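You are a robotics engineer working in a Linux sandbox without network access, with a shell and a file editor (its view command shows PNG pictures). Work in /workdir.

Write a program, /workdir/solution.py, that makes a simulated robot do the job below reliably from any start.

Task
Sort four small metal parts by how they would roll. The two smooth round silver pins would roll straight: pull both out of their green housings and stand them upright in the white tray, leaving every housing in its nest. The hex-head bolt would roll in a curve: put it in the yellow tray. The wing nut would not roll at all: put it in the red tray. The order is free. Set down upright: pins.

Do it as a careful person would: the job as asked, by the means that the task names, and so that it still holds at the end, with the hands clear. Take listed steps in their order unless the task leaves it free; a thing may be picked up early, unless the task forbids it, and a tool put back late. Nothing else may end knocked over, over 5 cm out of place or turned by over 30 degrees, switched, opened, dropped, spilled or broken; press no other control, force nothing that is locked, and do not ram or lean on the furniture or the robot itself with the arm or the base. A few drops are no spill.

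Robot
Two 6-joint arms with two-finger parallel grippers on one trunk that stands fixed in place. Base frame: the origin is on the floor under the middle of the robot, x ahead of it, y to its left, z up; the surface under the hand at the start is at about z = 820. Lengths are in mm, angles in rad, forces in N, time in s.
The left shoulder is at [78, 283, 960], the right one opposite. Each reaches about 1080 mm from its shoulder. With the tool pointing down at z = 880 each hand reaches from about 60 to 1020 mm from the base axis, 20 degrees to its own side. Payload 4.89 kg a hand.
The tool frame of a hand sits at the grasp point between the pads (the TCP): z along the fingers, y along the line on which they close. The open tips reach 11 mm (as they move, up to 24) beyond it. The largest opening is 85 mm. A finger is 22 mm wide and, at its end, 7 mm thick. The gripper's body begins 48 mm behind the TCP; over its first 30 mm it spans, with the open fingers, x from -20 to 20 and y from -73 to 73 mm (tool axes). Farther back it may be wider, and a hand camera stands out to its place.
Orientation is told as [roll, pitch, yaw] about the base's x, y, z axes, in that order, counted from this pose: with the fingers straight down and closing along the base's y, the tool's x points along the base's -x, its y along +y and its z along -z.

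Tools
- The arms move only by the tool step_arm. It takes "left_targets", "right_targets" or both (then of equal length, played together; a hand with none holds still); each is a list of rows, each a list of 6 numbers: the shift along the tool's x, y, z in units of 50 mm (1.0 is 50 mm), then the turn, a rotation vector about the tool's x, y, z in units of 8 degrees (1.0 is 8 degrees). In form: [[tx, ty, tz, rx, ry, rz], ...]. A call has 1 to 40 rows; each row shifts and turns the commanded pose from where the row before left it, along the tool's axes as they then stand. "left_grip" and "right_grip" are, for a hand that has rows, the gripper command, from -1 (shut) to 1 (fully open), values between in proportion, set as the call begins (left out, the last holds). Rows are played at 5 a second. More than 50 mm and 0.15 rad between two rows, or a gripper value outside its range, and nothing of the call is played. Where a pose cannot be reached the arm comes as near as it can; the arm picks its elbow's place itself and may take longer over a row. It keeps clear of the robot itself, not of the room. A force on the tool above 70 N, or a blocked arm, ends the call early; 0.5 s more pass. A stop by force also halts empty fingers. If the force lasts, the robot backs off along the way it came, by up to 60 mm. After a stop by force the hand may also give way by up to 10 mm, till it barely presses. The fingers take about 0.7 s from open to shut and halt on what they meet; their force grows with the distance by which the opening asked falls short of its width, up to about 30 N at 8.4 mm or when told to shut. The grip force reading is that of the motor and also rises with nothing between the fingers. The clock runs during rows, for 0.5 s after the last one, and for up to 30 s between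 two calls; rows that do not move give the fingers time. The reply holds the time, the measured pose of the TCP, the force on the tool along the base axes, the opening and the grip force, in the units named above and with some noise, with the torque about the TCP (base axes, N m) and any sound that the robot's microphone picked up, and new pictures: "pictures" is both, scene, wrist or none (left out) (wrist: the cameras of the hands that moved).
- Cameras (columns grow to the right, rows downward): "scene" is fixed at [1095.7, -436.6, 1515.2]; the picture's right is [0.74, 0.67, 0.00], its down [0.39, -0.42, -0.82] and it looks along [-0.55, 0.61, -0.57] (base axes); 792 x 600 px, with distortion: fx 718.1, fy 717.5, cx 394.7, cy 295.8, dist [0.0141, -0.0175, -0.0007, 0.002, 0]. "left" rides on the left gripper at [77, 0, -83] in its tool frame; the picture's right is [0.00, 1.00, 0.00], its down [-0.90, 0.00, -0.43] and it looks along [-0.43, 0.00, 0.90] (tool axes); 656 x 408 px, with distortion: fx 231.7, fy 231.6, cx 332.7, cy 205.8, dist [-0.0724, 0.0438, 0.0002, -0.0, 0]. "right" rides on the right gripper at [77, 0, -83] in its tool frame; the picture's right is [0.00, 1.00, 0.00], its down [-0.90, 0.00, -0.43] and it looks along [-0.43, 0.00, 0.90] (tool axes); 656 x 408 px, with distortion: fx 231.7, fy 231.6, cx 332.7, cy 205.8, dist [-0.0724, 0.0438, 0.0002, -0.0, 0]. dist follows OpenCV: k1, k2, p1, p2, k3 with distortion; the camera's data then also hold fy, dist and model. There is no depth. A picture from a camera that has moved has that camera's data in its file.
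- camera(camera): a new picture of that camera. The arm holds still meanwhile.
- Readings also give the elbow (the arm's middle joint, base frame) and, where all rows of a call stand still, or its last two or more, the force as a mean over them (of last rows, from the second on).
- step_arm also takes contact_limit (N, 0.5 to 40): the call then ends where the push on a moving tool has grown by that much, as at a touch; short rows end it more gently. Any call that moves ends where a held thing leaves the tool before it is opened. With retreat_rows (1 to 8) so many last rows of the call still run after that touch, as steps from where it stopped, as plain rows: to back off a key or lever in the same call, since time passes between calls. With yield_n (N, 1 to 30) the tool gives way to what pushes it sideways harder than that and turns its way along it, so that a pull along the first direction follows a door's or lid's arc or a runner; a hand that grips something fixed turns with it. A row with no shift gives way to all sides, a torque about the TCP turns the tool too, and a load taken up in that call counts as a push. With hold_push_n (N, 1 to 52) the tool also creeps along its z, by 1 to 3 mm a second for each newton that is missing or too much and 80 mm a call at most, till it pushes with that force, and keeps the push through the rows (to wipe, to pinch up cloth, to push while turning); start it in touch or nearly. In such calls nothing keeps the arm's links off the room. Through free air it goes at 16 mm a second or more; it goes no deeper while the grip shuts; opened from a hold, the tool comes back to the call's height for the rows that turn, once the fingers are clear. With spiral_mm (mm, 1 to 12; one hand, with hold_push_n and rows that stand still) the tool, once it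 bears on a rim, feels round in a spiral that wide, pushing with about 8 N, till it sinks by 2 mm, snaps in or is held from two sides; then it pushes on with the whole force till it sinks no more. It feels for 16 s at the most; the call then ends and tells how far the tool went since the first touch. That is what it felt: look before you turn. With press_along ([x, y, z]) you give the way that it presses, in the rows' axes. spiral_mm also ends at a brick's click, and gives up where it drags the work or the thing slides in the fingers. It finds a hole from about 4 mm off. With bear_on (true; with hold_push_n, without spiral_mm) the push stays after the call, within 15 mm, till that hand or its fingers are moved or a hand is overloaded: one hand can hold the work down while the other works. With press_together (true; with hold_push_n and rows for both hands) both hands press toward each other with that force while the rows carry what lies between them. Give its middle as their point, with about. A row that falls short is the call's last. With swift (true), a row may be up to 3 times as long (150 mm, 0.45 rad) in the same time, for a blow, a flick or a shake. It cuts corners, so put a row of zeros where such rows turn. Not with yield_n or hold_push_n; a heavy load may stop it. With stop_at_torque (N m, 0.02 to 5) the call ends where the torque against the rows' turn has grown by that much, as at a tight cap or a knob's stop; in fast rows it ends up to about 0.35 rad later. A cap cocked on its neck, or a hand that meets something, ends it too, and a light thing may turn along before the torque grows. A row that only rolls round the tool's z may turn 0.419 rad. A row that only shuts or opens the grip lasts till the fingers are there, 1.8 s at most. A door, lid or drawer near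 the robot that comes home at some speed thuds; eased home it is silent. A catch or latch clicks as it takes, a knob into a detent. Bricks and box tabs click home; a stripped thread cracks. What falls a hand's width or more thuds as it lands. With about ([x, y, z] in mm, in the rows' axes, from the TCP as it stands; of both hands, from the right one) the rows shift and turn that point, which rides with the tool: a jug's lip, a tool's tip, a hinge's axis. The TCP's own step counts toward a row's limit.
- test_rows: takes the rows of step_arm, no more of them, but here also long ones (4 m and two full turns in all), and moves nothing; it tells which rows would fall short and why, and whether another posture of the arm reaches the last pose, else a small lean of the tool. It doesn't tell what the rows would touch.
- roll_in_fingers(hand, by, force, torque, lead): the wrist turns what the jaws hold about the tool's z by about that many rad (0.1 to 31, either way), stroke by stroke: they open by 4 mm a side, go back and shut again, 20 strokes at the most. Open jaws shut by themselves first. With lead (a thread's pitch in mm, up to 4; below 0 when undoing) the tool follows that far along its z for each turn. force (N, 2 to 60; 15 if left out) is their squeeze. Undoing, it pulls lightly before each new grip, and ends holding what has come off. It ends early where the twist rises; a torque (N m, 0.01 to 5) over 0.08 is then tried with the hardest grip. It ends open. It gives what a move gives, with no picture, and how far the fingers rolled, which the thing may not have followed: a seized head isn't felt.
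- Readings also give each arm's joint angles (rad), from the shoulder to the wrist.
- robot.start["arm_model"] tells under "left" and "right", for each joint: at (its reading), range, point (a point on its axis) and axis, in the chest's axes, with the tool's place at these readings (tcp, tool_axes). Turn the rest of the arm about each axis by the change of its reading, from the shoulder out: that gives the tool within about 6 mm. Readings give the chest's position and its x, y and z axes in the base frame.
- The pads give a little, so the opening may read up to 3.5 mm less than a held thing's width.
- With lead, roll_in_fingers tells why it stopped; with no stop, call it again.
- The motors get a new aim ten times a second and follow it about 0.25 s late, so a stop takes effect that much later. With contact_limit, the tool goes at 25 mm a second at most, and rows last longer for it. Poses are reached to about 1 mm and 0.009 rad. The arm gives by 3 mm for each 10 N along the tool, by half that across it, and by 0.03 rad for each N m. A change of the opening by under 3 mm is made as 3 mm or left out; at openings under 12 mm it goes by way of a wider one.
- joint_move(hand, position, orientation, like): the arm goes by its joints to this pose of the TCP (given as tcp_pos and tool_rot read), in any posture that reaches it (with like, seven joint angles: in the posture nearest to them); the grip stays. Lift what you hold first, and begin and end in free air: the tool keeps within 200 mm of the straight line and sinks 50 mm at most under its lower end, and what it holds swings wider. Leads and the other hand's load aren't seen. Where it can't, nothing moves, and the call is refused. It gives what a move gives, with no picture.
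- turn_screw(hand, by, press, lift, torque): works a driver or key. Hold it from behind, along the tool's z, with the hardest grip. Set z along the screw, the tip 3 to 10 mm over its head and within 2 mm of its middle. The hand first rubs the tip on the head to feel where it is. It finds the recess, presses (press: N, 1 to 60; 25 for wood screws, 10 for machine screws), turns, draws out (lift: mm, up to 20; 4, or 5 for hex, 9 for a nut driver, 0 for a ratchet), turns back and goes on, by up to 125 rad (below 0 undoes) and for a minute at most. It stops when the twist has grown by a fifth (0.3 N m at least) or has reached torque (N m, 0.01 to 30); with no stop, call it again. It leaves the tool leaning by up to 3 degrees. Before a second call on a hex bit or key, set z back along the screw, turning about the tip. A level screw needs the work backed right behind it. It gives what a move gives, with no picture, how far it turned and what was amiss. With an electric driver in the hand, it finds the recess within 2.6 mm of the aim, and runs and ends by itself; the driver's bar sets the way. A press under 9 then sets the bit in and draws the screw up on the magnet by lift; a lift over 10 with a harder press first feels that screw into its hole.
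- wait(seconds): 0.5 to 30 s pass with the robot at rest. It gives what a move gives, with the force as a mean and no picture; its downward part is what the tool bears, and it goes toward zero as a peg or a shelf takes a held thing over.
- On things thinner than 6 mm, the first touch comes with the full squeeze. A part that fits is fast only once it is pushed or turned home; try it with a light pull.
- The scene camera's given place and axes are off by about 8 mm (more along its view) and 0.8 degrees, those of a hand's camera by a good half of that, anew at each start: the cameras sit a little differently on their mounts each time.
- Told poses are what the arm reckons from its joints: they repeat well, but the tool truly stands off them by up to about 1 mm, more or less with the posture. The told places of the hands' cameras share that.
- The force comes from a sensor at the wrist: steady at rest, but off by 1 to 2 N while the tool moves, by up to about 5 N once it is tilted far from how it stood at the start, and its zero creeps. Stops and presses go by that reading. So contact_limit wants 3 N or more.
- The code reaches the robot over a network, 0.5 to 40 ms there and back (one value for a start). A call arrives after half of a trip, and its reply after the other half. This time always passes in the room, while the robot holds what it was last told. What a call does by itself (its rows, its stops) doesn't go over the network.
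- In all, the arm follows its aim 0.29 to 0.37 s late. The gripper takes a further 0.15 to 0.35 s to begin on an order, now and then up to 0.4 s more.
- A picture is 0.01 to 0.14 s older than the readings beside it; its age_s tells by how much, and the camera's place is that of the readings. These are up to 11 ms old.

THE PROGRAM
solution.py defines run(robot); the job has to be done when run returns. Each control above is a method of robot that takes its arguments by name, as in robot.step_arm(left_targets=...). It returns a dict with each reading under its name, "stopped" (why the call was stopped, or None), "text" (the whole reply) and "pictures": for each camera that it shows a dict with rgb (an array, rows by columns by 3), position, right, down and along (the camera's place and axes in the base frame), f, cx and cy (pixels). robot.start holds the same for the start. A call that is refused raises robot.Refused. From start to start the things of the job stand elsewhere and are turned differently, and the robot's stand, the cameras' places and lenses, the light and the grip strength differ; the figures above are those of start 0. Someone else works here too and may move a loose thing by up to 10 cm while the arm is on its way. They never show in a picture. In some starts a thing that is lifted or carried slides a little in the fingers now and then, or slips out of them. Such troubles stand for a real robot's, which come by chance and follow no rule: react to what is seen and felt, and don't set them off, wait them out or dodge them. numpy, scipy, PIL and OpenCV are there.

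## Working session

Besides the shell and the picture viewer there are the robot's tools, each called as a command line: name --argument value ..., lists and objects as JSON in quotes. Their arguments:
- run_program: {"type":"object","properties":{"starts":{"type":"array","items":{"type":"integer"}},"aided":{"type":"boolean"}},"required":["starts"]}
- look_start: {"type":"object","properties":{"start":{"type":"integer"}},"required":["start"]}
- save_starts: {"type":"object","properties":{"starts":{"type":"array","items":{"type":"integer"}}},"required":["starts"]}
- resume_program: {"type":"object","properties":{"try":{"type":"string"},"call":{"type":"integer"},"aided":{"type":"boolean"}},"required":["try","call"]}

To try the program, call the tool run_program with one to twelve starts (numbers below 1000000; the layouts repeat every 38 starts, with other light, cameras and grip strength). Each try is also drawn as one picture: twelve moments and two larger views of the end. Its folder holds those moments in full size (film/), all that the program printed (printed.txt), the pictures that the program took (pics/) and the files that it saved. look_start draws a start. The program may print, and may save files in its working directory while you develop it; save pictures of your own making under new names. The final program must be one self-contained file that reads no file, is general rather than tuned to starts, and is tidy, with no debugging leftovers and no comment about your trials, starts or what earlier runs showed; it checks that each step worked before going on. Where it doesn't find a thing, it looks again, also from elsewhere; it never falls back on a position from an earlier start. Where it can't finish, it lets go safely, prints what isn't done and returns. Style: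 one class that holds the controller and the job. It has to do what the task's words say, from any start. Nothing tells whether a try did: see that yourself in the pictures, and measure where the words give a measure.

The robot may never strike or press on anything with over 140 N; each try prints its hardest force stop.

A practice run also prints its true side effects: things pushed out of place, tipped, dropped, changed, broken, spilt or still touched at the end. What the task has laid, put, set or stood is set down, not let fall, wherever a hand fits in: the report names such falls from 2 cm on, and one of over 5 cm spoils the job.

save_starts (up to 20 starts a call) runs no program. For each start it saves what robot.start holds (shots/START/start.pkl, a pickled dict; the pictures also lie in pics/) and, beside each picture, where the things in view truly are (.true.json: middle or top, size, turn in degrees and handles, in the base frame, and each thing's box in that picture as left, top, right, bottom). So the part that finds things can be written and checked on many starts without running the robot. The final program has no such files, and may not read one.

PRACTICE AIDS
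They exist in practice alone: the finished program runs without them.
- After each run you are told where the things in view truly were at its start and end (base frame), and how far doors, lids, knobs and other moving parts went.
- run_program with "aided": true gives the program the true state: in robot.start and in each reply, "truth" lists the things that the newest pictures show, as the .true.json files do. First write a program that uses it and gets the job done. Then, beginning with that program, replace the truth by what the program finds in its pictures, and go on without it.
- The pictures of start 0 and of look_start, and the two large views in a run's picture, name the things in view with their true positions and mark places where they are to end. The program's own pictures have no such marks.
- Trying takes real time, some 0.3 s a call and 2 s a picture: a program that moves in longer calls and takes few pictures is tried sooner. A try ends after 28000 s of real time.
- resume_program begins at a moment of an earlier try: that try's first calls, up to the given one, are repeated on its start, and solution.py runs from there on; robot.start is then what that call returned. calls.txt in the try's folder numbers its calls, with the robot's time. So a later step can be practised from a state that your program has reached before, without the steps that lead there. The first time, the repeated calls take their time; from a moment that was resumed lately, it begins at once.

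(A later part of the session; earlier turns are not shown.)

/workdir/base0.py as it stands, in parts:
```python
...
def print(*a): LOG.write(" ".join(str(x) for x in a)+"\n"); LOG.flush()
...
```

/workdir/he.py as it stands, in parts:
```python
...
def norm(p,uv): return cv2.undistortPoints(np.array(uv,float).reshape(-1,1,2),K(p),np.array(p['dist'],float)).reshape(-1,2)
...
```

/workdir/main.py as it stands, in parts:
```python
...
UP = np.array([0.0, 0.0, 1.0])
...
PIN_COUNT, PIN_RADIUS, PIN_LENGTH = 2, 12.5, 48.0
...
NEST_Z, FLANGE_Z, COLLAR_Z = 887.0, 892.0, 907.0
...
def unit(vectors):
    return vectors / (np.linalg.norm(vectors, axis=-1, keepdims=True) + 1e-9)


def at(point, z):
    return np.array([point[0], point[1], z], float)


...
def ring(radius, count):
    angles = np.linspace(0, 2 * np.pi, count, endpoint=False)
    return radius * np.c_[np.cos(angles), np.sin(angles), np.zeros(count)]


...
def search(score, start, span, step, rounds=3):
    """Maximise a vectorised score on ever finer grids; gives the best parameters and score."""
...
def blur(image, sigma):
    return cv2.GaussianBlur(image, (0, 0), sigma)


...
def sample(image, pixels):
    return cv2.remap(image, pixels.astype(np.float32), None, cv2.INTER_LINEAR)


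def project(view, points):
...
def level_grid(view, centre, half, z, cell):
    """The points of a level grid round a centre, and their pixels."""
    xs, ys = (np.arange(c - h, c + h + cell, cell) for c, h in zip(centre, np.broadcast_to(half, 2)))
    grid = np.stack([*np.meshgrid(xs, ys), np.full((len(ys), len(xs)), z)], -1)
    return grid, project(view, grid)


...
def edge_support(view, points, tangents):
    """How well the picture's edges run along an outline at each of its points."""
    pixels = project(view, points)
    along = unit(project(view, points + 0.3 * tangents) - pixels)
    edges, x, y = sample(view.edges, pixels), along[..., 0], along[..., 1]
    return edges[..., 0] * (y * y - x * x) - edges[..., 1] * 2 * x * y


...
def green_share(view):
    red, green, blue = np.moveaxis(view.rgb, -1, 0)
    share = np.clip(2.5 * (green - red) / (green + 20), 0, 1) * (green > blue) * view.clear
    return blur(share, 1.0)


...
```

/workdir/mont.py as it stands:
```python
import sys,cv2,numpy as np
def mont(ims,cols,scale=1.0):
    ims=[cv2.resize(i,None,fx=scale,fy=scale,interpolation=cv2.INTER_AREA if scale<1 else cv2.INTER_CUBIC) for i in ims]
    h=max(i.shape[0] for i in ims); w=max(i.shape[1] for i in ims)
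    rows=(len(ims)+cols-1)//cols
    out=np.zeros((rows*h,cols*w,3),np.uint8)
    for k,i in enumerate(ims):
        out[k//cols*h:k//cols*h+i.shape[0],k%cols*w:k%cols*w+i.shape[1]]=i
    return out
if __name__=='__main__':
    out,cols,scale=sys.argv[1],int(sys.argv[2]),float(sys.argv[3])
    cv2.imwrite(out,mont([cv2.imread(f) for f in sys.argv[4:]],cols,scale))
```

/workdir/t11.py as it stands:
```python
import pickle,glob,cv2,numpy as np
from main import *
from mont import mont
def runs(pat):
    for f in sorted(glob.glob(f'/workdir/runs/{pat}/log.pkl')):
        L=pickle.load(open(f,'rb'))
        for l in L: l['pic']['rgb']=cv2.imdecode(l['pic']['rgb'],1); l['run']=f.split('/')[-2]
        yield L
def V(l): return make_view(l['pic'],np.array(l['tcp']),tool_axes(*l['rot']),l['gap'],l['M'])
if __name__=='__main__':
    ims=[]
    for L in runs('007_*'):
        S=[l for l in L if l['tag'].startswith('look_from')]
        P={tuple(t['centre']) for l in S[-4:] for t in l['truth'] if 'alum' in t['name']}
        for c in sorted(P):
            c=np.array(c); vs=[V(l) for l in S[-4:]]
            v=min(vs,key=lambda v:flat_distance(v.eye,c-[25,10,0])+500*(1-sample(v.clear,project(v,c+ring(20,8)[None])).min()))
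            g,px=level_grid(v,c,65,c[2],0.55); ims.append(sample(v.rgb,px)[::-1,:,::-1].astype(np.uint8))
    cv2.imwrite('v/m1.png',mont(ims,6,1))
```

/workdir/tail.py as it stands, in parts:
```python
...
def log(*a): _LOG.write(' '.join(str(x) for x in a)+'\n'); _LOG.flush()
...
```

View /workdir/v/m1.png

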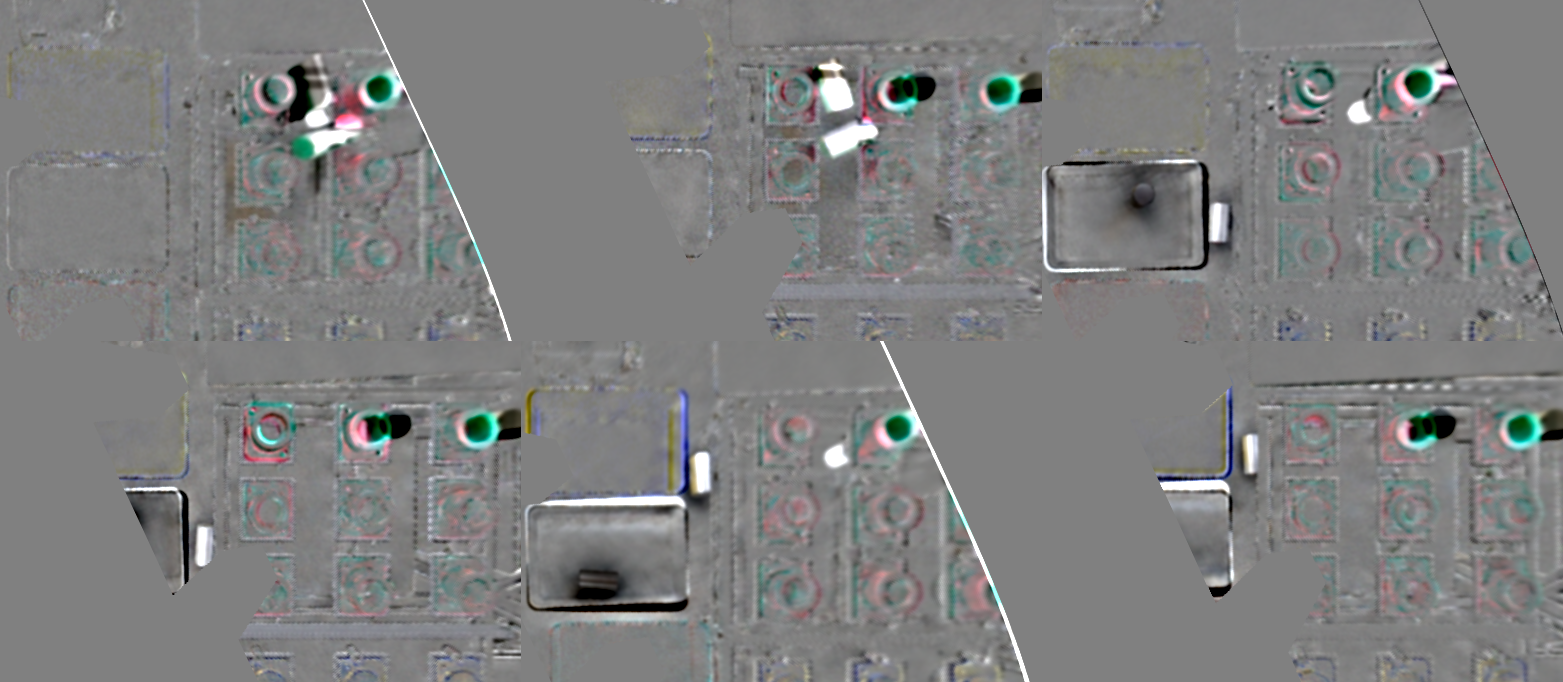

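```bash
cd /workdir && cat > vis4.py <<'E'
from main import *
def mark_changes(view, before):
    """Give the view a map of what differs from an earlier picture from the same place and is not green."""
    corners=at(view.eye,FLANGE_Z)+ring(150,4)
    warp=cv2.getPerspectiveTransform(*(project(v,corners).astype(np.float32) for v in(before,view)))
    old=cv2.warpPerspective(before.rgb,warp,view.clear.shape[::-1],borderMode=cv2.BORDER_REPLICATE)
    step=np.log(blur(view.rgb,1.0)+30)-np.log(blur(old,1.0)+30)
    step-=np.median(step[view.clear>0],0)
    view.fresh=np.tanh(np.abs(step).mean(2)/0.2)*(1-green_share(view))*view.clear
def changed_places(views, centre, half):
    levels=(836.0,865.0,903.0,928.0); maps=[]
    for z in levels:
        grids=[level_grid(view,centre,half,z,2.0) for view in views]
        fresh=sum(sample(view.fresh,px) for view,(_,px) in zip(views,grids))
        seen=sum(sample(view.clear,px) for view,(_,px) in zip(views,grids))
        share=fresh/(seen+0.3)
        maps.append(blur(share,3.5)-0.5*blur(share,12))
    best=np.max(maps,0); places=[]
    for _ in range(8):
        _,value,_,(c,r)=cv2.minMaxLoc(best)
        places.append((value,at(grids[0][0][r,c],levels[np.argmax([m[r,c] for m in maps])])))
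        cv2.circle(best,(c,r),16,0.0,-1)
    return places
def pin_outline(eye,centres,axes):
    c,a=centres[:,None],axes[:,None]
    to_eye=eye-c
    a=a*np.where((a*to_eye).sum(-1,keepdims=True)<0,-1,1)
    side=unit(np.cross(a,to_eye+1e-3)); front=np.cross(side,a)
    near=np.linspace(0,2*np.pi,12,endpoint=False)[:,None]; far=np.linspace(0.3,np.pi-0.3,6)[:,None]
    along=np.linspace(-21,21,8)[:,None]
    P=[c+a*s*PIN_LENGTH/2+PIN_RADIUS*(side*np.cos(t)+front*np.sin(t)) for s,t in((1,near),(-1,far))]
    T=[front*np.cos(t)-side*np.sin(t) for t in(near,far)]
    for s in(-1,1): P.append(c+a*along+s*PIN_RADIUS*side); T.append(a+0*along)
    return np.concatenate(P,1),np.concatenate(T,1)
def pin_cues(views,centres,axes):
    total=weight=0.0
    for view in views:
        points,tangents=pin_outline(view.eye,centres,axes)
        pixels=project(view,points); middle=pixels.mean(1,keepdims=True)
        inner,outer=(sample(view.fresh,middle+k*(pixels-middle)).mean(1) for k in(0.7,1.35))
        total=total+np.array([edge_support(view,points,tangents).mean(1),inner,outer])
        weight=weight+sample(view.clear,pixels).mean(1)
    return total/(weight+0.2)
def pin_support(views,centres,axes):
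    e,i,o=pin_cues(views,centres,axes)
    return e+0.8*(i-o)
def fit_pin(views,guess):
    views=[v for v in views if sample(v.clear,project(v,guess+ring(15,8)[None])).mean()>0.6]
    views=sorted(views,key=lambda v:np.linalg.norm(v.eye-guess))[:3]
    if not views: return guess,UP,0.0,np.zeros(3)
    soft=[SimpleNamespace(**{**vars(v),'edges':blur(v.edges,1.3)}) for v in views]
    axes=np.vstack([ring(1,24)[:12],UP,*(ring(np.cos(e),n)+np.sin(e)*UP for e,n in((0.35,18),(0.75,14),(1.15,8)))])
    fits=[]
    for axis in axes:
        c,v=search(lambda c:pin_support(soft,c,np.broadcast_to(axis,c.shape)),guess,[15,15,14],[5,5,7],1)
        fits.append((v,c,axis))
    out=[]
    for _,c,axis in sorted(fits,key=lambda f:-f[0])[:6]:
        across=np.linalg.svd(axis[None])[2][1:]
        p,v=search(lambda p:pin_support(views,p[:,:3],unit(axis+p[:,3:]@across)),[*c,0,0],[2,2,8,.12,.12],[2,2,4,.12,.12],4)
        a=unit(axis+p[3:]@across); out.append((p[:3],a,v,pin_cues(views,p[None,:3],a[None])[:,0]))
    return max(out,key=lambda f:f[2])
E
cat > t12.py <<'E'
from t11 import *
from vis4 import *
import time
np.set_printoptions(precision=0,suppress=True)
for L in runs('007_*'):
    S=[l for l in L if l['tag'].startswith('look_from')][-12:]; rack=S[-1]['rack']
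    ref=[V(l) for l in S[:4]]
    for k in (8,):
        vs=[V(l) for l in S[k:k+4]]
        for v,r in zip(vs,ref): mark_changes(v,r)
        P=[t for t in S[k+2]['truth'] if 'alum' in t['name']]; t0=time.time()
        pl=changed_places(vs,rack[:2]+[-140,0],(330,240)); o=''
        for val,g in pl[:5]:
            c,a,s,q=fit_pin(vs,g); t=min(P,key=lambda t:np.linalg.norm(c-t['centre'])); e=c-t['centre']
            y,ti=np.radians(t['yaw']-90),np.radians(t['tilt']); ta=np.array([np.cos(y)*np.sin(ti),np.sin(y)*np.sin(ti),np.cos(ti)])
            o+=' | %.2f %.2f %s '%(val,s,q*100)+('%s %.0f'%(e,np.degrees(np.arccos(abs(ta@a)))) if np.linalg.norm(e)<30 else 'x')
        print(L[0]['run'][9:],o,'%.0fs'%(time.time()-t0))
E
python t12.py | sed 's/\. / /g; s/\.\]/]/g; s/  */ /g'
```

```text
40 | 0.61 0.88 [46 72 20] [ 1 1 -2] 2 | 0.55 0.65 [38 42 8] x | 0.49 0.77 [48 60 24] [-2 -1 -2] 0 | 0.42 0.63 [42 39 13] x | 0.40 0.54 [28 72 40] x 15s
41 | 0.63 0.91 [47 70 16] [-1 3 -2] 7 | 0.54 0.62 [35 39 5] x | 0.52 0.61 [28 74 33] [-15 6 -0] 80 | 0.50 0.70 [47 70 41] [13 12 20] 44 | 0.44 0.56 [36 32 6] x 14s
42 | 0.53 0.67 [42 38 7] x | 0.53 0.82 [72 79 67] [ 2 3 -4] 1 | 0.50 0.79 [46 77 36] [-12 4 22] 4 | 0.44 0.71 [51 67 43] x | 0.43 0.60 [35 42 10] x 12s
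44 | 0.57 0.80 [50 66 28] [ 2 2 -2] 3 | 0.56 0.91 [55 74 29] [ 1 2 -2] 2 | 0.50 0.67 [41 41 8] x | 0.44 0.59 [30 73 37] [ 7 10 -14] 33 | 0.38 0.58 [40 51 28] x 15s
46 | 0.55 0.66 [41 38 7] x | 0.54 0.89 [51 82 34] x | 0.54 0.72 [49 60 31] [6 2 5] 13 | 0.51 0.62 [44 80 57] [ -7 -11 6] 38 | 0.50 0.59 [35 74 45] x 14s
51 | 0.62 0.91 [48 70 15] [ 1 -1 -2] 3 | 0.44 0.60 [33 41 7] x | 0.27 0.87 [46 66 15] [ 0 -3 -0] 6 | 0.26 0.44 [37 19 11] x | 0.24 0.48 [25 56 28] [ 20 4 -20] 61 15s
53 | 0.60 1.01 [56 86 30] [-6 2 10] 24 | 0.58 1.05 [56 94 33] [-7 -6 11] 3 | 0.57 0.90 [56 84 41] x | 0.57 0.73 [38 87 43] [-13 23 -1] 21 | 0.56 0.69 [41 77 43] x 13s
56 | 0.55 0.95 [64 57 18] [ 3 1 -2] 2 | 0.52 0.62 [37 36 6] x | 0.42 0.57 [34 44 16] x | 0.38 0.63 [38 44 13] x | 0.33 0.61 [42 33 10] x 11s
```

```bash
cd /workdir && ls && wc -l *.py && sed -n 1,330p main.py
```

```text
base0.py
cache.pkl
ds.py
fing.py
he.pkl
he.py
job_drop.py
kin.py
lib.py
main.py
mont.py
pics
runs
shots
solution.py
start0
t1.py
t10.py
t11.py
t12.py
t13.py
t2.py
t3.py
t4.py
t5.py
t6.py
t7.py
t8.py
t9.py
tab.py
tail.py
v
vis.py
vis2.py
vis3.py
vis4.py
    45 base0.py
     7 ds.py
    22 fing.py
    36 he.py
    18 job_drop.py
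    44 kin.py
    21 lib.py
   636 main.py
    12 mont.py
   691 solution.py
    22 t1.py
     9 t10.py
    19 t11.py
    17 t12.py
    11 t13.py
    26 t2.py
    16 t3.py
     9 t4.py
    26 t5.py
    28 t6.py
    15 t7.py
    24 t8.py
    29 t9.py
    14 tab.py
    37 tail.py
   163 vis.py
    35 vis2.py
    41 vis3.py
    62 vis4.py
  2135 total
"""Sort two pins, a hex bolt and a wing nut into their trays with the left hand and its camera.

Lengths are in mm and angles in rad, in the base frame. A flat pose is (x, y, yaw).
"""
from types import SimpleNamespace

import cv2
import numpy as np
from scipy.spatial.transform import Rotation

UP = np.array([0.0, 0.0, 1.0])
TOOL_DOWN = np.diag([-1.0, 1.0, -1.0])
FULL_OPENING = 85.0
TOUCH_FORCE = 6.0
ATTEMPTS = 6

TABLE_Z, CLEAR_Z = 820.0, 980.0
TRAY_HALF = np.array([95.0, 62.5])
TRAY_FLOOR_Z, TRAY_RIM_Z = 824.0, 855.0
TRAY_COLOURS = ("white", "yellow", "red")
PARTS = {
    "wing nut": SimpleNamespace(tray="red", lengths=(27, 52)),
    "bolt": SimpleNamespace(tray="yellow", lengths=(54, 85)),
}

PIN_COUNT, PIN_RADIUS, PIN_LENGTH = 2, 12.5, 48.0
NESTS = np.array([[x, y, 0.0] for x in (-100, 0, 100) for y in (-80, 0, 80)])
NEST_Z, FLANGE_Z, COLLAR_Z = 887.0, 892.0, 907.0
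# The hand leans outward and to the left: it reaches farther and the forearm clears the camera post.
LEAN = np.radians(40)
OUTWARD = np.array([np.cos(np.radians(25)), np.sin(np.radians(25)), 0.0])


# ---------------------------------------------------------------- geometry

def unit(vectors):
    return vectors / (np.linalg.norm(vectors, axis=-1, keepdims=True) + 1e-9)


def at(point, z):
    return np.array([point[0], point[1], z], float)


def flat_distance(a, b):
    return float(np.hypot(a[0] - b[0], a[1] - b[1]))


def ring(radius, count):
    angles = np.linspace(0, 2 * np.pi, count, endpoint=False)
    return radius * np.c_[np.cos(angles), np.sin(angles), np.zeros(count)]


def place(shape, poses):
    """The points of a shape (n, 3) at each of the flat poses (m, 3), as (m, n, 3)."""
    poses = np.atleast_2d(poses)
    cos, sin = np.cos(poses[:, 2:]), np.sin(poses[:, 2:])
    x = poses[:, :1] + cos * shape[:, 0] - sin * shape[:, 1]
    y = poses[:, 1:2] + sin * shape[:, 0] + cos * shape[:, 1]
    return np.stack([x, y, np.broadcast_to(shape[:, 2], x.shape)], -1)


def outside_tray(tray, points):
    """How far points lie outside a tray's rim, seen from above; negative inside."""
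    cos, sin = np.cos(tray[2]), np.sin(tray[2])
    local = (np.asarray(points)[..., :2] - tray[:2]) @ [[cos, -sin], [sin, cos]]
    return (np.abs(local) - TRAY_HALF).max(-1)


def tool_axes(roll=0.0, pitch=0.0, yaw=0.0):
    return Rotation.from_euler("xyz", [roll, pitch, yaw]).as_matrix() @ TOOL_DOWN


def tool_angles(axes):
    return Rotation.from_matrix(axes @ TOOL_DOWN).as_euler("xyz")


def leaning_axes(axis=UP, toward=OUTWARD, lean=LEAN):
    """Tool axes that lean from a pin's axis toward a direction, the camera over the pin's top."""
    x = axis * np.sin(lean) + toward * np.cos(lean)
    z = toward * np.sin(lean) - axis * np.cos(lean)
    return np.stack([x, np.cross(z, x), z], -1)


def tip_reach(gap):
    """How far the finger tips stand beyond the TCP; they swing on 55 mm links."""
    return np.sqrt(55.0 ** 2 - (gap / 2 - 7.0) ** 2) - 31.0


def search(score, start, span, step, rounds=3):
    """Maximise a vectorised score on ever finer grids; gives the best parameters and score."""
    best, span, step = (np.array(v, float) for v in (start, span, step))
    for _ in range(rounds):
        ticks = [np.arange(-round(a / b), round(a / b) + 1) * b for a, b in zip(span, step)]
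        trials = best + np.stack(np.meshgrid(*ticks), -1).reshape(-1, len(best))
        values = np.concatenate([score(trials[i:i + 4000]) for i in range(0, len(trials), 4000)])
        best, span, step = trials[values.argmax()], np.minimum(span, step), step / 2
    return best, float(values.max())


# ---------------------------------------------------------------- camera

def blur(image, sigma):
    return cv2.GaussianBlur(image, (0, 0), sigma)


def disc(radius):
    return cv2.getStructuringElement(cv2.MORPH_ELLIPSE, (2 * radius + 1, 2 * radius + 1))


def sample(image, pixels):
    return cv2.remap(image, pixels.astype(np.float32), None, cv2.INTER_LINEAR)


def project(view, points):
    local = (points - view.eye) @ view.frame.T
    flat = local[..., :2] / np.maximum(local[..., 2:], 1.0)
    x, y = flat[..., 0], flat[..., 1]
    k1, k2, p1, p2, k3 = view.dist
    r2 = np.minimum(x * x + y * y, 4.0)
    bent = flat * (1 + r2 * (k1 + r2 * (k2 + r2 * k3)))[..., None]
    bent[..., 0] += 2 * p1 * x * y + p2 * (r2 + 2 * x * x)
    bent[..., 1] += 2 * p2 * x * y + p1 * (r2 + 2 * y * y)
    return np.clip(bent * view.focal + view.centre, -5000, 5000)


def level_grid(view, centre, half, z, cell):
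    """The points of a level grid round a centre, and their pixels."""
    xs, ys = (np.arange(c - h, c + h + cell, cell) for c, h in zip(centre, np.broadcast_to(half, 2)))
    grid = np.stack([*np.meshgrid(xs, ys), np.full((len(ys), len(xs)), z)], -1)
    return grid, project(view, grid)


def make_view(picture, tcp, axes, gap, mount):
    """A hand picture with its corrected camera, where it is clear of the fingers, and its edges."""
    frame = np.array([picture["right"], picture["down"], picture["along"]], float)
    view = SimpleNamespace(
        rgb=np.asarray(picture["rgb"], np.float32),
        eye=np.asarray(picture["position"], float) + mount[:3] @ frame,
        frame=Rotation.from_euler("z", mount[3]).as_matrix() @ frame,
        focal=np.array([picture["f"], picture["fy"]]),
        centre=np.array([picture["cx"], picture["cy"]]),
        dist=np.asarray(picture["dist"], float), tcp=tcp, axes=axes, gap=gap)
    view.clear = np.ones(view.rgb.shape[:2], np.float32)
    reach, inner = tip_reach(gap), gap / 2 - 1.5
    pad = [(13, y, z) for y in (inner, inner + 18) for z in (reach - 45, reach + 1.5)]
    links = [(20, inner, reach - 42), (20, inner + 34, reach - 42), (20, inner, -70), (20, 76, -70)]
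    body = [(22, y, z) for y in (0, 40) for z in (-47, -70)]
    for side in (-1, 1):
        for corners in (pad, links, body):
            box = np.array([[x * face, y * side, z] for x, y, z in corners for face in (-1, 1)])
            hull = cv2.convexHull(project(view, tcp + box @ axes.T).astype(np.int32))
            cv2.fillConvexPoly(view.clear, hull, 0.0)
    view.edges = edge_directions(view.rgb) * view.clear[..., None]
    return view


def edge_directions(rgb):
    """Each pixel's edge as a vector at twice its normal's angle, about 1 long at any contrast."""
    image = blur(np.sqrt(rgb + 20), 0.7)
    dx, dy = cv2.Sobel(image, cv2.CV_32F, 1, 0), cv2.Sobel(image, cv2.CV_32F, 0, 1)
    xx, yy, xy = (blur(product.mean(2), 0.6) for product in (dx * dx, dy * dy, dx * dy))
    power = xx + yy
    scale = 0.5 * power + 0.7 * blur(power, 2.5) + 3 * np.percentile(power, 25) + 1e-6
    return np.dstack([xx - yy, 2 * xy]) / scale[..., None]


def edge_support(view, points, tangents):
    """How well the picture's edges run along an outline at each of its points."""
    pixels = project(view, points)
    along = unit(project(view, points + 0.3 * tangents) - pixels)
    edges, x, y = sample(view.edges, pixels), along[..., 0], along[..., 1]
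    return edges[..., 0] * (y * y - x * x) - edges[..., 1] * 2 * x * y


def fit_mount(view):
    """The camera's shift and twist on its mount, from the outline of the open finger tips."""
    y = view.gap / 2
    edges = [([10, y + t, 9.5], [0, 0, 1]) for t in np.linspace(1, 6, 10)]
    edges += [([t, y, 11], [0, -1, 0]) for t in np.linspace(-8, 8, 10)]
    edges += [([-11, y, 9.5 - t], [0, -1, 0]) for t in np.linspace(3, 22, 10)]
    points, normals = (np.array(v, float) for v in zip(*edges))
    points, normals = (np.vstack([v, v * [1, -1, 1]]) @ view.axes.T for v in (points, normals))
    points += view.tcp
    local = (points - view.eye) @ view.frame.T
    out = 1.2 * unit(project(view, points + normals) - project(view, points))
    light = blur(view.rgb.max(2), 0.8)

    def score(mounts):
        turns = Rotation.from_euler("z", mounts[:, 3:]).as_matrix()
        moved = (local - mounts[:, None, :3]) @ turns.transpose(0, 2, 1)
        pixels = project(view, view.eye + moved @ view.frame)
        return np.tanh((sample(light, pixels + out) - sample(light, pixels - out)) / 80).mean(1)

    mount, _ = search(score, [0, 0, 0, 0], [12, 12, 12, 0], [0.8, 0.8, 3, 1], 1)
    return search(score, mount, [0.8, 0.8, 3, 0.02], [0.4, 0.4, 1, 0.01], 5)


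# ---------------------------------------------------------------- trays and loose parts

def tint(rgb, colour):
    red, green, blue = np.moveaxis(rgb, -1, 0)
    if colour == "red":
        return red - np.maximum(green, blue)
    return np.minimum(red, green) - blue if colour == "yellow" else rgb.min(-1)


def colour_of(rgb):
    colour = max(("red", "yellow"), key=lambda name: tint(rgb, name))
    return colour if tint(rgb, colour) > 0.3 * rgb.max() else "white"


def tray_outline(grow, z=TRAY_RIM_Z):
    """16 points along each of a tray's four sides, so far outside its rim."""
    (long, short), t = TRAY_HALF + grow, np.linspace(-1, 1, 16)
    sides = [np.c_[t * (long - 15), np.full(16, side * short)] for side in (-1, 1)]
    sides += [np.c_[np.full(16, side * long), t * (short - 15)] for side in (-1, 1)]
    return np.c_[np.vstack(sides), np.full(64, z)]


def fit_tray(view, colour, guess, hidden=0.0):
    """Fit a tray's rim near a guess; a side that is out of sight scores as given by hidden."""
    shade = blur(tint(view.rgb, colour), 0.6)

    def score(poses):
        inner, outer = (project(view, place(tray_outline(grow), poses)) for grow in (-1.5, 3.0))
        seen = (sample(view.clear, inner) * sample(view.clear, outer)).reshape(-1, 4, 16)
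        step = np.tanh((sample(shade, inner) - sample(shade, outer)) / 20).reshape(-1, 4, 16)
        sides = ((step * seen).sum(2) + 2 * hidden) / (seen.sum(2) + 2)
        return np.sort(sides, axis=1) @ [0.3, 0.3, 0.2, 0.2]

    pose, value = search(score, guess, [4, 4, 0.03], [2, 2, 0.015])
    pixels = project(view, place(tray_outline(-35.0, TRAY_FLOOR_Z), pose))
    floor = sample(view.rgb, pixels)[sample(view.clear, pixels) > 0.99]
    return pose, value if len(floor) > 10 and colour_of(np.median(floor, 0)) == colour else 0.0


def find_tray(view, colour):
    """The flat pose of the tray of this colour if its whole rim is in the picture, else None."""
    cell = 3.0
    grid, pixels = level_grid(view, (560, view.eye[1]), (300, 520), TRAY_RIM_Z, cell)
    shade = sample(blur(tint(view.rgb, colour), 0.6), pixels)
    seen = cv2.erode(sample(view.clear, pixels), disc(2))
    slopes = np.dstack([cv2.Sobel(shade, cv2.CV_32F, *order) / 4 * seen for order in ((1, 0), (0, 1))])
    slopes /= np.linalg.norm(slopes, axis=2, keepdims=True) + 15
    guesses = []
    for yaw in np.radians(np.arange(-90, 90, 3)):
        inner, outer = (place(tray_outline(grow), [0, 0, yaw])[0, :, :2] for grow in (-1.5, 3.0))
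        pattern = np.zeros((81, 81, 2), np.float32)
        columns, rows = np.round((inner + outer) / 2 / cell).astype(int).T + 40
        pattern[rows, columns] = inner - outer
        match = cv2.matchTemplate(slopes, pattern, cv2.TM_CCORR)
        for _ in range(3):
            _, value, _, (column, row) = cv2.minMaxLoc(match)
            guesses.append((value, *grid[row + 40, column + 40, :2], yaw))
            cv2.circle(match, (column, row), 12, 0.0, -1)
    fits = [fit_tray(view, colour, guess[1:]) for guess in sorted(guesses, reverse=True)[:20]]
    pose, value = max(fits, key=lambda fit: fit[1])
    return pose if value > 0.68 else None


def tray_walls(view, tray, grid):
    """Where a tray's rim and outer walls cover a level grid of 1 mm cells."""
    def outline(grow, z):
        corners = np.array([[x, y, 0.0] for x in (-1, 1) for y in (-1, 1)]) * [*(TRAY_HALF + grow), 0]
        rays = place(corners + z * UP, tray)[0] - view.eye
        points = view.eye + rays * (grid[0, 0, 2] - view.eye[2]) / rays[:, 2:] - grid[0, 0]
        return cv2.convexHull(points[:, :2].astype(np.int32))

    rim, foot = outline(0.0, TRAY_RIM_Z), outline(-9.0, TABLE_Z)
    walls = np.zeros(grid.shape[:2], np.uint8)
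    cv2.fillConvexPoly(walls, cv2.convexHull(np.vstack([rim, foot])), 1)
    cv2.fillConvexPoly(walls, rim, 0)
    cv2.polylines(walls, [rim], True, 1, 5)
    return cv2.dilate(walls, disc(4)) > 0


def find_islands(view, trays, half):
    """Small things on the bare table or a tray's floor: patches of fine detail in a smooth ground.

    Gives the flat pose of each, its yaw along its length, and that length.
    """
    light = blur(np.sqrt(view.rgb.mean(2) + 20), 0.8)
    detail = blur(np.abs(cv2.Laplacian(light, cv2.CV_32F, ksize=3)), 1.2)
    grid, pixels = level_grid(view, view.tcp[:2], half, TABLE_Z + 9, 1.0)
    detail, light, seen = sample(detail, pixels), sample(light, pixels), sample(view.clear, pixels) > 0.99
    seen[[0, -1]] = seen[:, [0, -1]] = False
    noise = max(0.03 * np.median(light[seen]), 2.8 * np.percentile(detail[seen], 25))
    smooth = cv2.morphologyEx(((detail < noise) & seen).astype(np.uint8), cv2.MORPH_OPEN, disc(3))
    _, areas, stats, _ = cv2.connectedComponentsWithStats(smooth, connectivity=4)
    ground = areas == 1 + stats[1:, cv2.CC_STAT_AREA].argmax()
    walls = np.zeros_like(seen)
    for tray in trays:
        ground |= (outside_tray(tray, grid) < 0) & (smooth > 0)
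        walls |= tray_walls(view, tray, grid)
    islands = []
    for limit in (noise, 1.7 * noise):
        rough = (((detail > limit) & ~walls) | ~seen).astype(np.uint8)
        _, specks, stats, _ = cv2.connectedComponentsWithStats(rough)
        small = (stats[:, 2:4].max(1) < 80) & (stats[:, cv2.CC_STAT_AREA] > 12)
        small[specks[~seen]] = False
        count, groups = cv2.connectedComponents(cv2.dilate(small[specks].astype(np.uint8), disc(3)))
        for label in range(1, count):
            zone = groups == label
            body = zone & small[specks]
            if body.sum() < 200 or np.percentile(detail[body], 90) < 2.7 * noise:
                continue
            shore = (cv2.dilate(zone.astype(np.uint8), disc(4)) > 0) & ~zone
            points = grid[body][:, :2]
            centre = points.mean(0)
            across, along = np.linalg.eigh(np.cov(points.T))[1].T
            if (ground[shore].sum() > max(0.65 * (shore & ~walls).sum(), 0.3 * shore.sum())
                    and 10 < np.ptp(points @ across) < 35
                    and all(flat_distance(centre, pose) > 25 for pose, _ in islands)):
                yaw = (np.arctan2(along[1], along[0]) + np.pi / 2) % np.pi - np.pi / 2
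                islands.append((np.array([*centre, yaw]), np.ptp(points @ along)))
    return islands


# ---------------------------------------------------------------- rack and pins

def green_share(view):
    red, green, blue = np.moveaxis(view.rgb, -1, 0)
    share = np.clip(2.5 * (green - red) / (green + 20), 0, 1) * (green > blue) * view.clear
    return blur(share, 1.0)


def find_rack(view):
    """The flat pose of the middle of the nine green housings, or None."""
    green = green_share(view)
    collars, gaps = ((NESTS[:, None] + ring(radius, 12) + z * UP).reshape(-1, 3)
```

```bash
cd /workdir && sed -n 331,700p main.py
```

```text
                     for radius, z in ((16, COLLAR_Z - 2), (42, FLANGE_Z)))

    def score(poses):
        on, off = (sample(green, project(view, place(points, poses))) for points in (collars, gaps))
        return (on - off).mean(1)

    pose, _ = search(score, [view.eye[0] + 150, view.eye[1], 0], [200, 250, 0], [10, 10, 1], 1)
    pose, value = search(score, pose, [8, 8, 0.04], [2, 2, 0.01])
    return pose if value > 0.72 else None


def fit_top(views, guess, span):
    """Fit the round top of an upright pin near a guess; gives its middle and its support."""
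    circle = ring(PIN_RADIUS, 36)
    tangents = unit(np.cross(UP, circle))

    def score(tops):
        return np.min([edge_support(view, tops[:, None] + circle, tangents).mean(1) for view in views], 0)

    return search(score, guess, [span, span, 0], [1, 1, 1])


# ---------------------------------------------------------------- controller and job

class Sorter:
    def __init__(self, robot):
        self.robot = robot
        self.reading = robot.start
        self.mount = np.zeros(4)
        self.gripping = False
        self.trays = {}
        self.rack = None
        self.stood = []

    # ------------------------------------------------------------ the arm

    @property
    def tcp(self):
        return np.array(self.reading["left_tcp_pos"], float)

    @property
    def axes(self):
        return tool_axes(*self.reading["left_tool_rot"])

    @property
    def gap(self):
        return self.reading["left_finger_gap"]

    def play(self, hand, position, axes, step, **options):
        """Go straight from the measured pose to a new one; tells whether nothing stopped the way."""
        shift = position - np.array(self.reading[f"{hand}_tcp_pos"])
        start, end = np.array(self.reading[f"{hand}_tool_rot"]), tool_angles(axes)
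        count = int(np.ceil(max(np.linalg.norm(shift) / step, np.linalg.norm(end - start) / 0.12, 1)))
        frames = [tool_axes(*angles) for angles in np.linspace(start, end, count + 1)]
        rows = [np.r_[shift / count @ a / 50, Rotation.from_matrix(a.T @ b).as_rotvec() / np.radians(8)]
                for a, b in zip(frames, frames[1:])]
        for first in range(0, count, 40):
            options[f"{hand}_targets"] = np.array(rows[first:first + 40]).tolist()
            self.reading = self.robot.step_arm(**options)
            if self.reading["stopped"]:
                return False
        return True

    def move(self, position, axes=None, step=35.0, opening=None, within=2.5):
        """Move through free air, and check that the hand arrives with whatever it held."""
        axes = self.axes if axes is None else axes
        options = {} if opening is None else {"left_grip": 2 * opening / FULL_OPENING - 1}
        for _ in range(3):
            free = self.play("left", position, axes, step, **options)
            self.check_grip()
            if not free:
                raise RuntimeError(self.reading["stopped"])
            if np.linalg.norm(self.tcp - position) < within:
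                return
        raise RuntimeError("the hand does not reach its place")

    def feel(self, position):
        """Move gently until something is touched; tells how far short of the position that was."""
        free = self.play("left", position, self.axes, 35.0, contact_limit=TOUCH_FORCE)
        return 0.0 if free else float(np.linalg.norm(self.tcp - position))

    def set_fingers(self, opening):
        self.reading = self.robot.step_arm(left_targets=[[0.0] * 6], left_grip=2 * opening / FULL_OPENING - 1)

    def holds(self):
        if self.gripping and self.reading["left_gripper_force"] < 8:
            self.reading = self.robot.wait(seconds=1.0)
        return self.gripping and self.gap > 2 and self.reading["left_gripper_force"] >= 8

    def check_grip(self):
        if self.gripping and not self.holds():
            raise RuntimeError("the fingers are empty")

    def grip(self):
        self.set_fingers(0.0)
        self.gripping = True
        self.check_grip()

    def release(self):
        width = self.gap
        self.gripping = False
        self.set_fingers(min(width + 20, FULL_OPENING))
        if self.gap < min(width + 10, FULL_OPENING - 5):
            raise RuntimeError("the fingers do not open")

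    def set_down(self, z):
        """Lower the held thing until it is borne, which should be with the TCP near z, and let go."""
        for _ in range(2):
            short = self.feel(at(self.tcp, z - 12))
            self.check_grip()
            if 0 < short < 24:
                return self.release()
        raise RuntimeError("there is no support at the height expected")

    def withdraw(self):
        """Set down whatever is still held right where the hand is, and rise clear of everything."""
        if self.holds():
            self.feel(at(self.tcp, TABLE_Z + 15))
            self.release()
        self.gripping = False
        self.move(at(self.tcp, max(self.tcp[2], CLEAR_Z)), within=30.0)

    def attempt(self, job, *arguments):
        """Run a step until it has worked, withdrawing after each failure."""
        for _ in range(ATTEMPTS):
            try:
                return job(*arguments)
            except RuntimeError as trouble:
                print(f"{job.__name__} {' '.join(arguments)}: {trouble}")
                self.withdraw()
            except LookupError as missing:
                print(missing)
                break

    # ------------------------------------------------------------ looking

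    def look(self):
        picture = self.robot.camera(camera="left")["pictures"]["left"]
        return make_view(picture, self.tcp, self.axes, self.gap, self.mount)

    def look_from(self, position, axes):
        """Rise first, go over, and take a picture with the fingers wide open."""
        if self.tcp[2] < min(position[2], CLEAR_Z) - 10:
            self.move(at(self.tcp, min(position[2], CLEAR_Z)), within=20.0)
        self.move(position, axes, opening=None if self.gripping else FULL_OPENING, within=150.0)
        return self.look()

    def prepare(self):
        """Park the right hand, and measure how the left camera sits on its mount."""
        if not self.play("right", np.array([350.0, -450.0, 1200.0]), tool_axes(), 35.0):
            raise RuntimeError("the right hand cannot be parked")
        fits = []
        for y in (80, -60, 200):
            fits.append(fit_mount(self.look_from(np.array([320.0, y, 1000.0]), tool_axes(pitch=0.44))))
            if fits[-1][1] > 0.4:
                break
        self.mount = max(fits, key=lambda fit: fit[1])[0]

    def find_trays(self):
        found = {}
        for x, y in ((560, 30), (470, 130), (580, -100), (450, -100), (560, 130)):
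            view = self.look_from(np.array([x, y, 1120.0]), tool_axes())
            for colour in TRAY_COLOURS:
                pose = found[colour] if colour in found else find_tray(view, colour)
                if pose is not None:
                    found[colour] = pose
            self.trays.update(found)
            if len(found) == len(TRAY_COLOURS):
                return
        raise LookupError("a tray was not found")

    def check_tray(self, colour):
        """See from close by that a tray still stands where it did, or else find it anew."""
        if fit_tray(self.look(), colour, self.trays[colour], hidden=0.6)[1] < 0.5:
            self.find_trays()

    def tray_row(self):
        return np.median(list(self.trays.values()), 0)

    def tray_under(self, point):
        return next((colour for colour, tray in self.trays.items() if outside_tray(tray, point) < 0), None)

    def spot_part(self, name, view, half=160):
        """The part's flat pose if the view shows it in a tray or on the open table before them."""
        shortest, longest = PARTS[name].lengths
        front = self.tray_row()[0] - TRAY_HALF[0]
        poses = [pose for pose, length in find_islands(view, self.trays.values(), half)
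                 if shortest < length < longest and (pose[0] < front or self.tray_under(pose))]
        return min(poses, key=lambda pose: flat_distance(pose, view.tcp), default=None)

    def look_into(self, colour):
        return self.look_from(at(self.trays[colour], 970) + [30, 0, 0], tool_axes())

    # ------------------------------------------------------------ bolt and wing nut

    def find_part(self, name):
        """Look over the table and into the trays; gives the part's pose, confirmed from close by."""
        places = [(470, 50, 1080), (430, 270, 1000), (430, -170, 1000), (430, 50, 1000)]
        places += [(tray[0] + 50, tray[1], 1000) for tray in self.trays.values()]
        places += [(330, y, 950) for y in (-250, -50, 150, 350)]
        for position in places:
            view = self.look_from(np.array(position, float), tool_axes(pitch=0.26 * (position[0] < 500)))
            pose = self.spot_part(name, view, (300, 450))
            if pose is not None:
                pose = self.spot_part(name, self.look_from(at(pose, 940), tool_axes()))
            if pose is not None:
                return pose
        raise LookupError(f"the {name} was not found")

    def hover_over(self, name, pose):
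        """Come down over a part, following it until it is seen to lie still below the fingers."""
        for _ in range(5):
            self.move(at(pose, 930), tool_axes(yaw=pose[2]), opening=40.0)
            if self.feel(at(pose, 890)):
                raise RuntimeError("something is in the way")
            seen = self.spot_part(name, self.look())
            if seen is None:
                seen = self.spot_part(name, self.look_from(at(pose, 960), tool_axes()))
            elif flat_distance(seen, pose) < 8 and abs(np.sin(seen[2] - pose[2])) < 0.2:
                return seen
            if seen is None:
                break
            pose = seen
        raise RuntimeError("it is no longer where it was")

    def sort_part(self, name):
        colour = PARTS[name].tray
        pose = self.hover_over(name, self.find_part(name))
        yaw = self.reading["left_tool_rot"][2]
        self.move(at(pose, 885), tool_axes(yaw=yaw + np.arctan(np.tan(pose[2] - yaw))))
        floor = TRAY_FLOOR_Z if self.tray_under(pose) else TABLE_Z
        if self.feel(at(pose, floor + 26)) > 4:
            raise RuntimeError("a finger landed on something")
        self.grip()
        self.move(at(pose, TRAY_RIM_Z + 33), step=20.0)
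        self.move(at(self.trays[colour], TRAY_RIM_Z + 33), tool_axes(yaw=self.trays[colour][2]), 25.0)
        self.check_tray(colour)
        self.move(at(self.trays[colour], self.tcp[2]), tool_axes(yaw=self.trays[colour][2]), 25.0)
        self.move(at(self.tcp, TRAY_RIM_Z + 30), step=25.0)
        self.set_down(TRAY_FLOOR_Z + 26)
        if not self.is_sorted(name):
            raise RuntimeError("it is not in its tray")

    def is_sorted(self, name):
        pose = self.spot_part(name, self.look_into(PARTS[name].tray))
        return pose is not None and self.tray_under(pose) == PARTS[name].tray

    # ------------------------------------------------------------ pins

    def find_rack(self):
        for shift in ((100, 40), (100, -60), (160, 0), (40, 0)):
            self.move(at(self.tray_row(), 1030) - [60, 0, 0], leaning_axes())
            self.rack = find_rack(self.look_from(at(self.tray_row()[:2] + shift, 1050), leaning_axes()))
            if self.rack is not None:
                return
        raise LookupError("the green housings were not found")

    def rack_views(self):
        return [self.look_from(at(self.rack[:2] + shift, 1030), leaning_axes())
                for shift in ((-450, -40), (-310, -60), (-170, 30), (-70, -110))]

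    def pins_in_housings(self, views):
        fits = [fit_top(views[-2:], at(nest, NEST_Z + PIN_LENGTH), 5) for nest in place(NESTS, self.rack)[0]]
        return [top for top, support in fits if support > 0.55]

    def stand_pin(self):
        tops = self.pins_in_housings(self.rack_views())
        if not tops:
            raise LookupError("no pin was found")
        top = tops[0]
        offset = 14 * UP - 15.6 * leaning_axes()[:, 2] - 24 * UP
        self.move(top + offset + 50 * UP, leaning_axes(), opening=50.0)
        top, support = fit_top([self.look()], top, 8)
        if support < 0.55:
            raise RuntimeError("it is no longer where it was")
        self.move(top + offset + 25 * UP, leaning_axes())
        if self.feel(top + offset) > 3:
            raise RuntimeError("a finger landed on something")
        self.grip()
        self.move(self.tcp + 32 * UP, step=10.0)
        spot = place(np.array([[30.0 - 60 * len(self.stood), 0, TRAY_FLOOR_Z + PIN_LENGTH]]), self.trays["white"])[0, 0]
        self.move(at(spot + offset, self.tcp[2]), step=25.0)
        self.check_tray("white")
        self.move(spot + offset + 18 * UP, step=20.0)
        self.set_down((spot + offset)[2])
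        self.move(spot + offset + 85 * UP)
        top, support = fit_top([self.look()], spot, 12)
        if support < 0.55:
            raise RuntimeError("it does not stand")
        self.stood.append(top)

    # ------------------------------------------------------------ the job

    def run(self):
        self.prepare()
        self.find_trays()
        for name in PARTS:
            self.attempt(self.sort_part, name)
        self.find_rack()
        for _ in range(PIN_COUNT):
            self.attempt(self.stand_pin)
        self.withdraw()


def run(robot):
    Sorter(robot).run()
```

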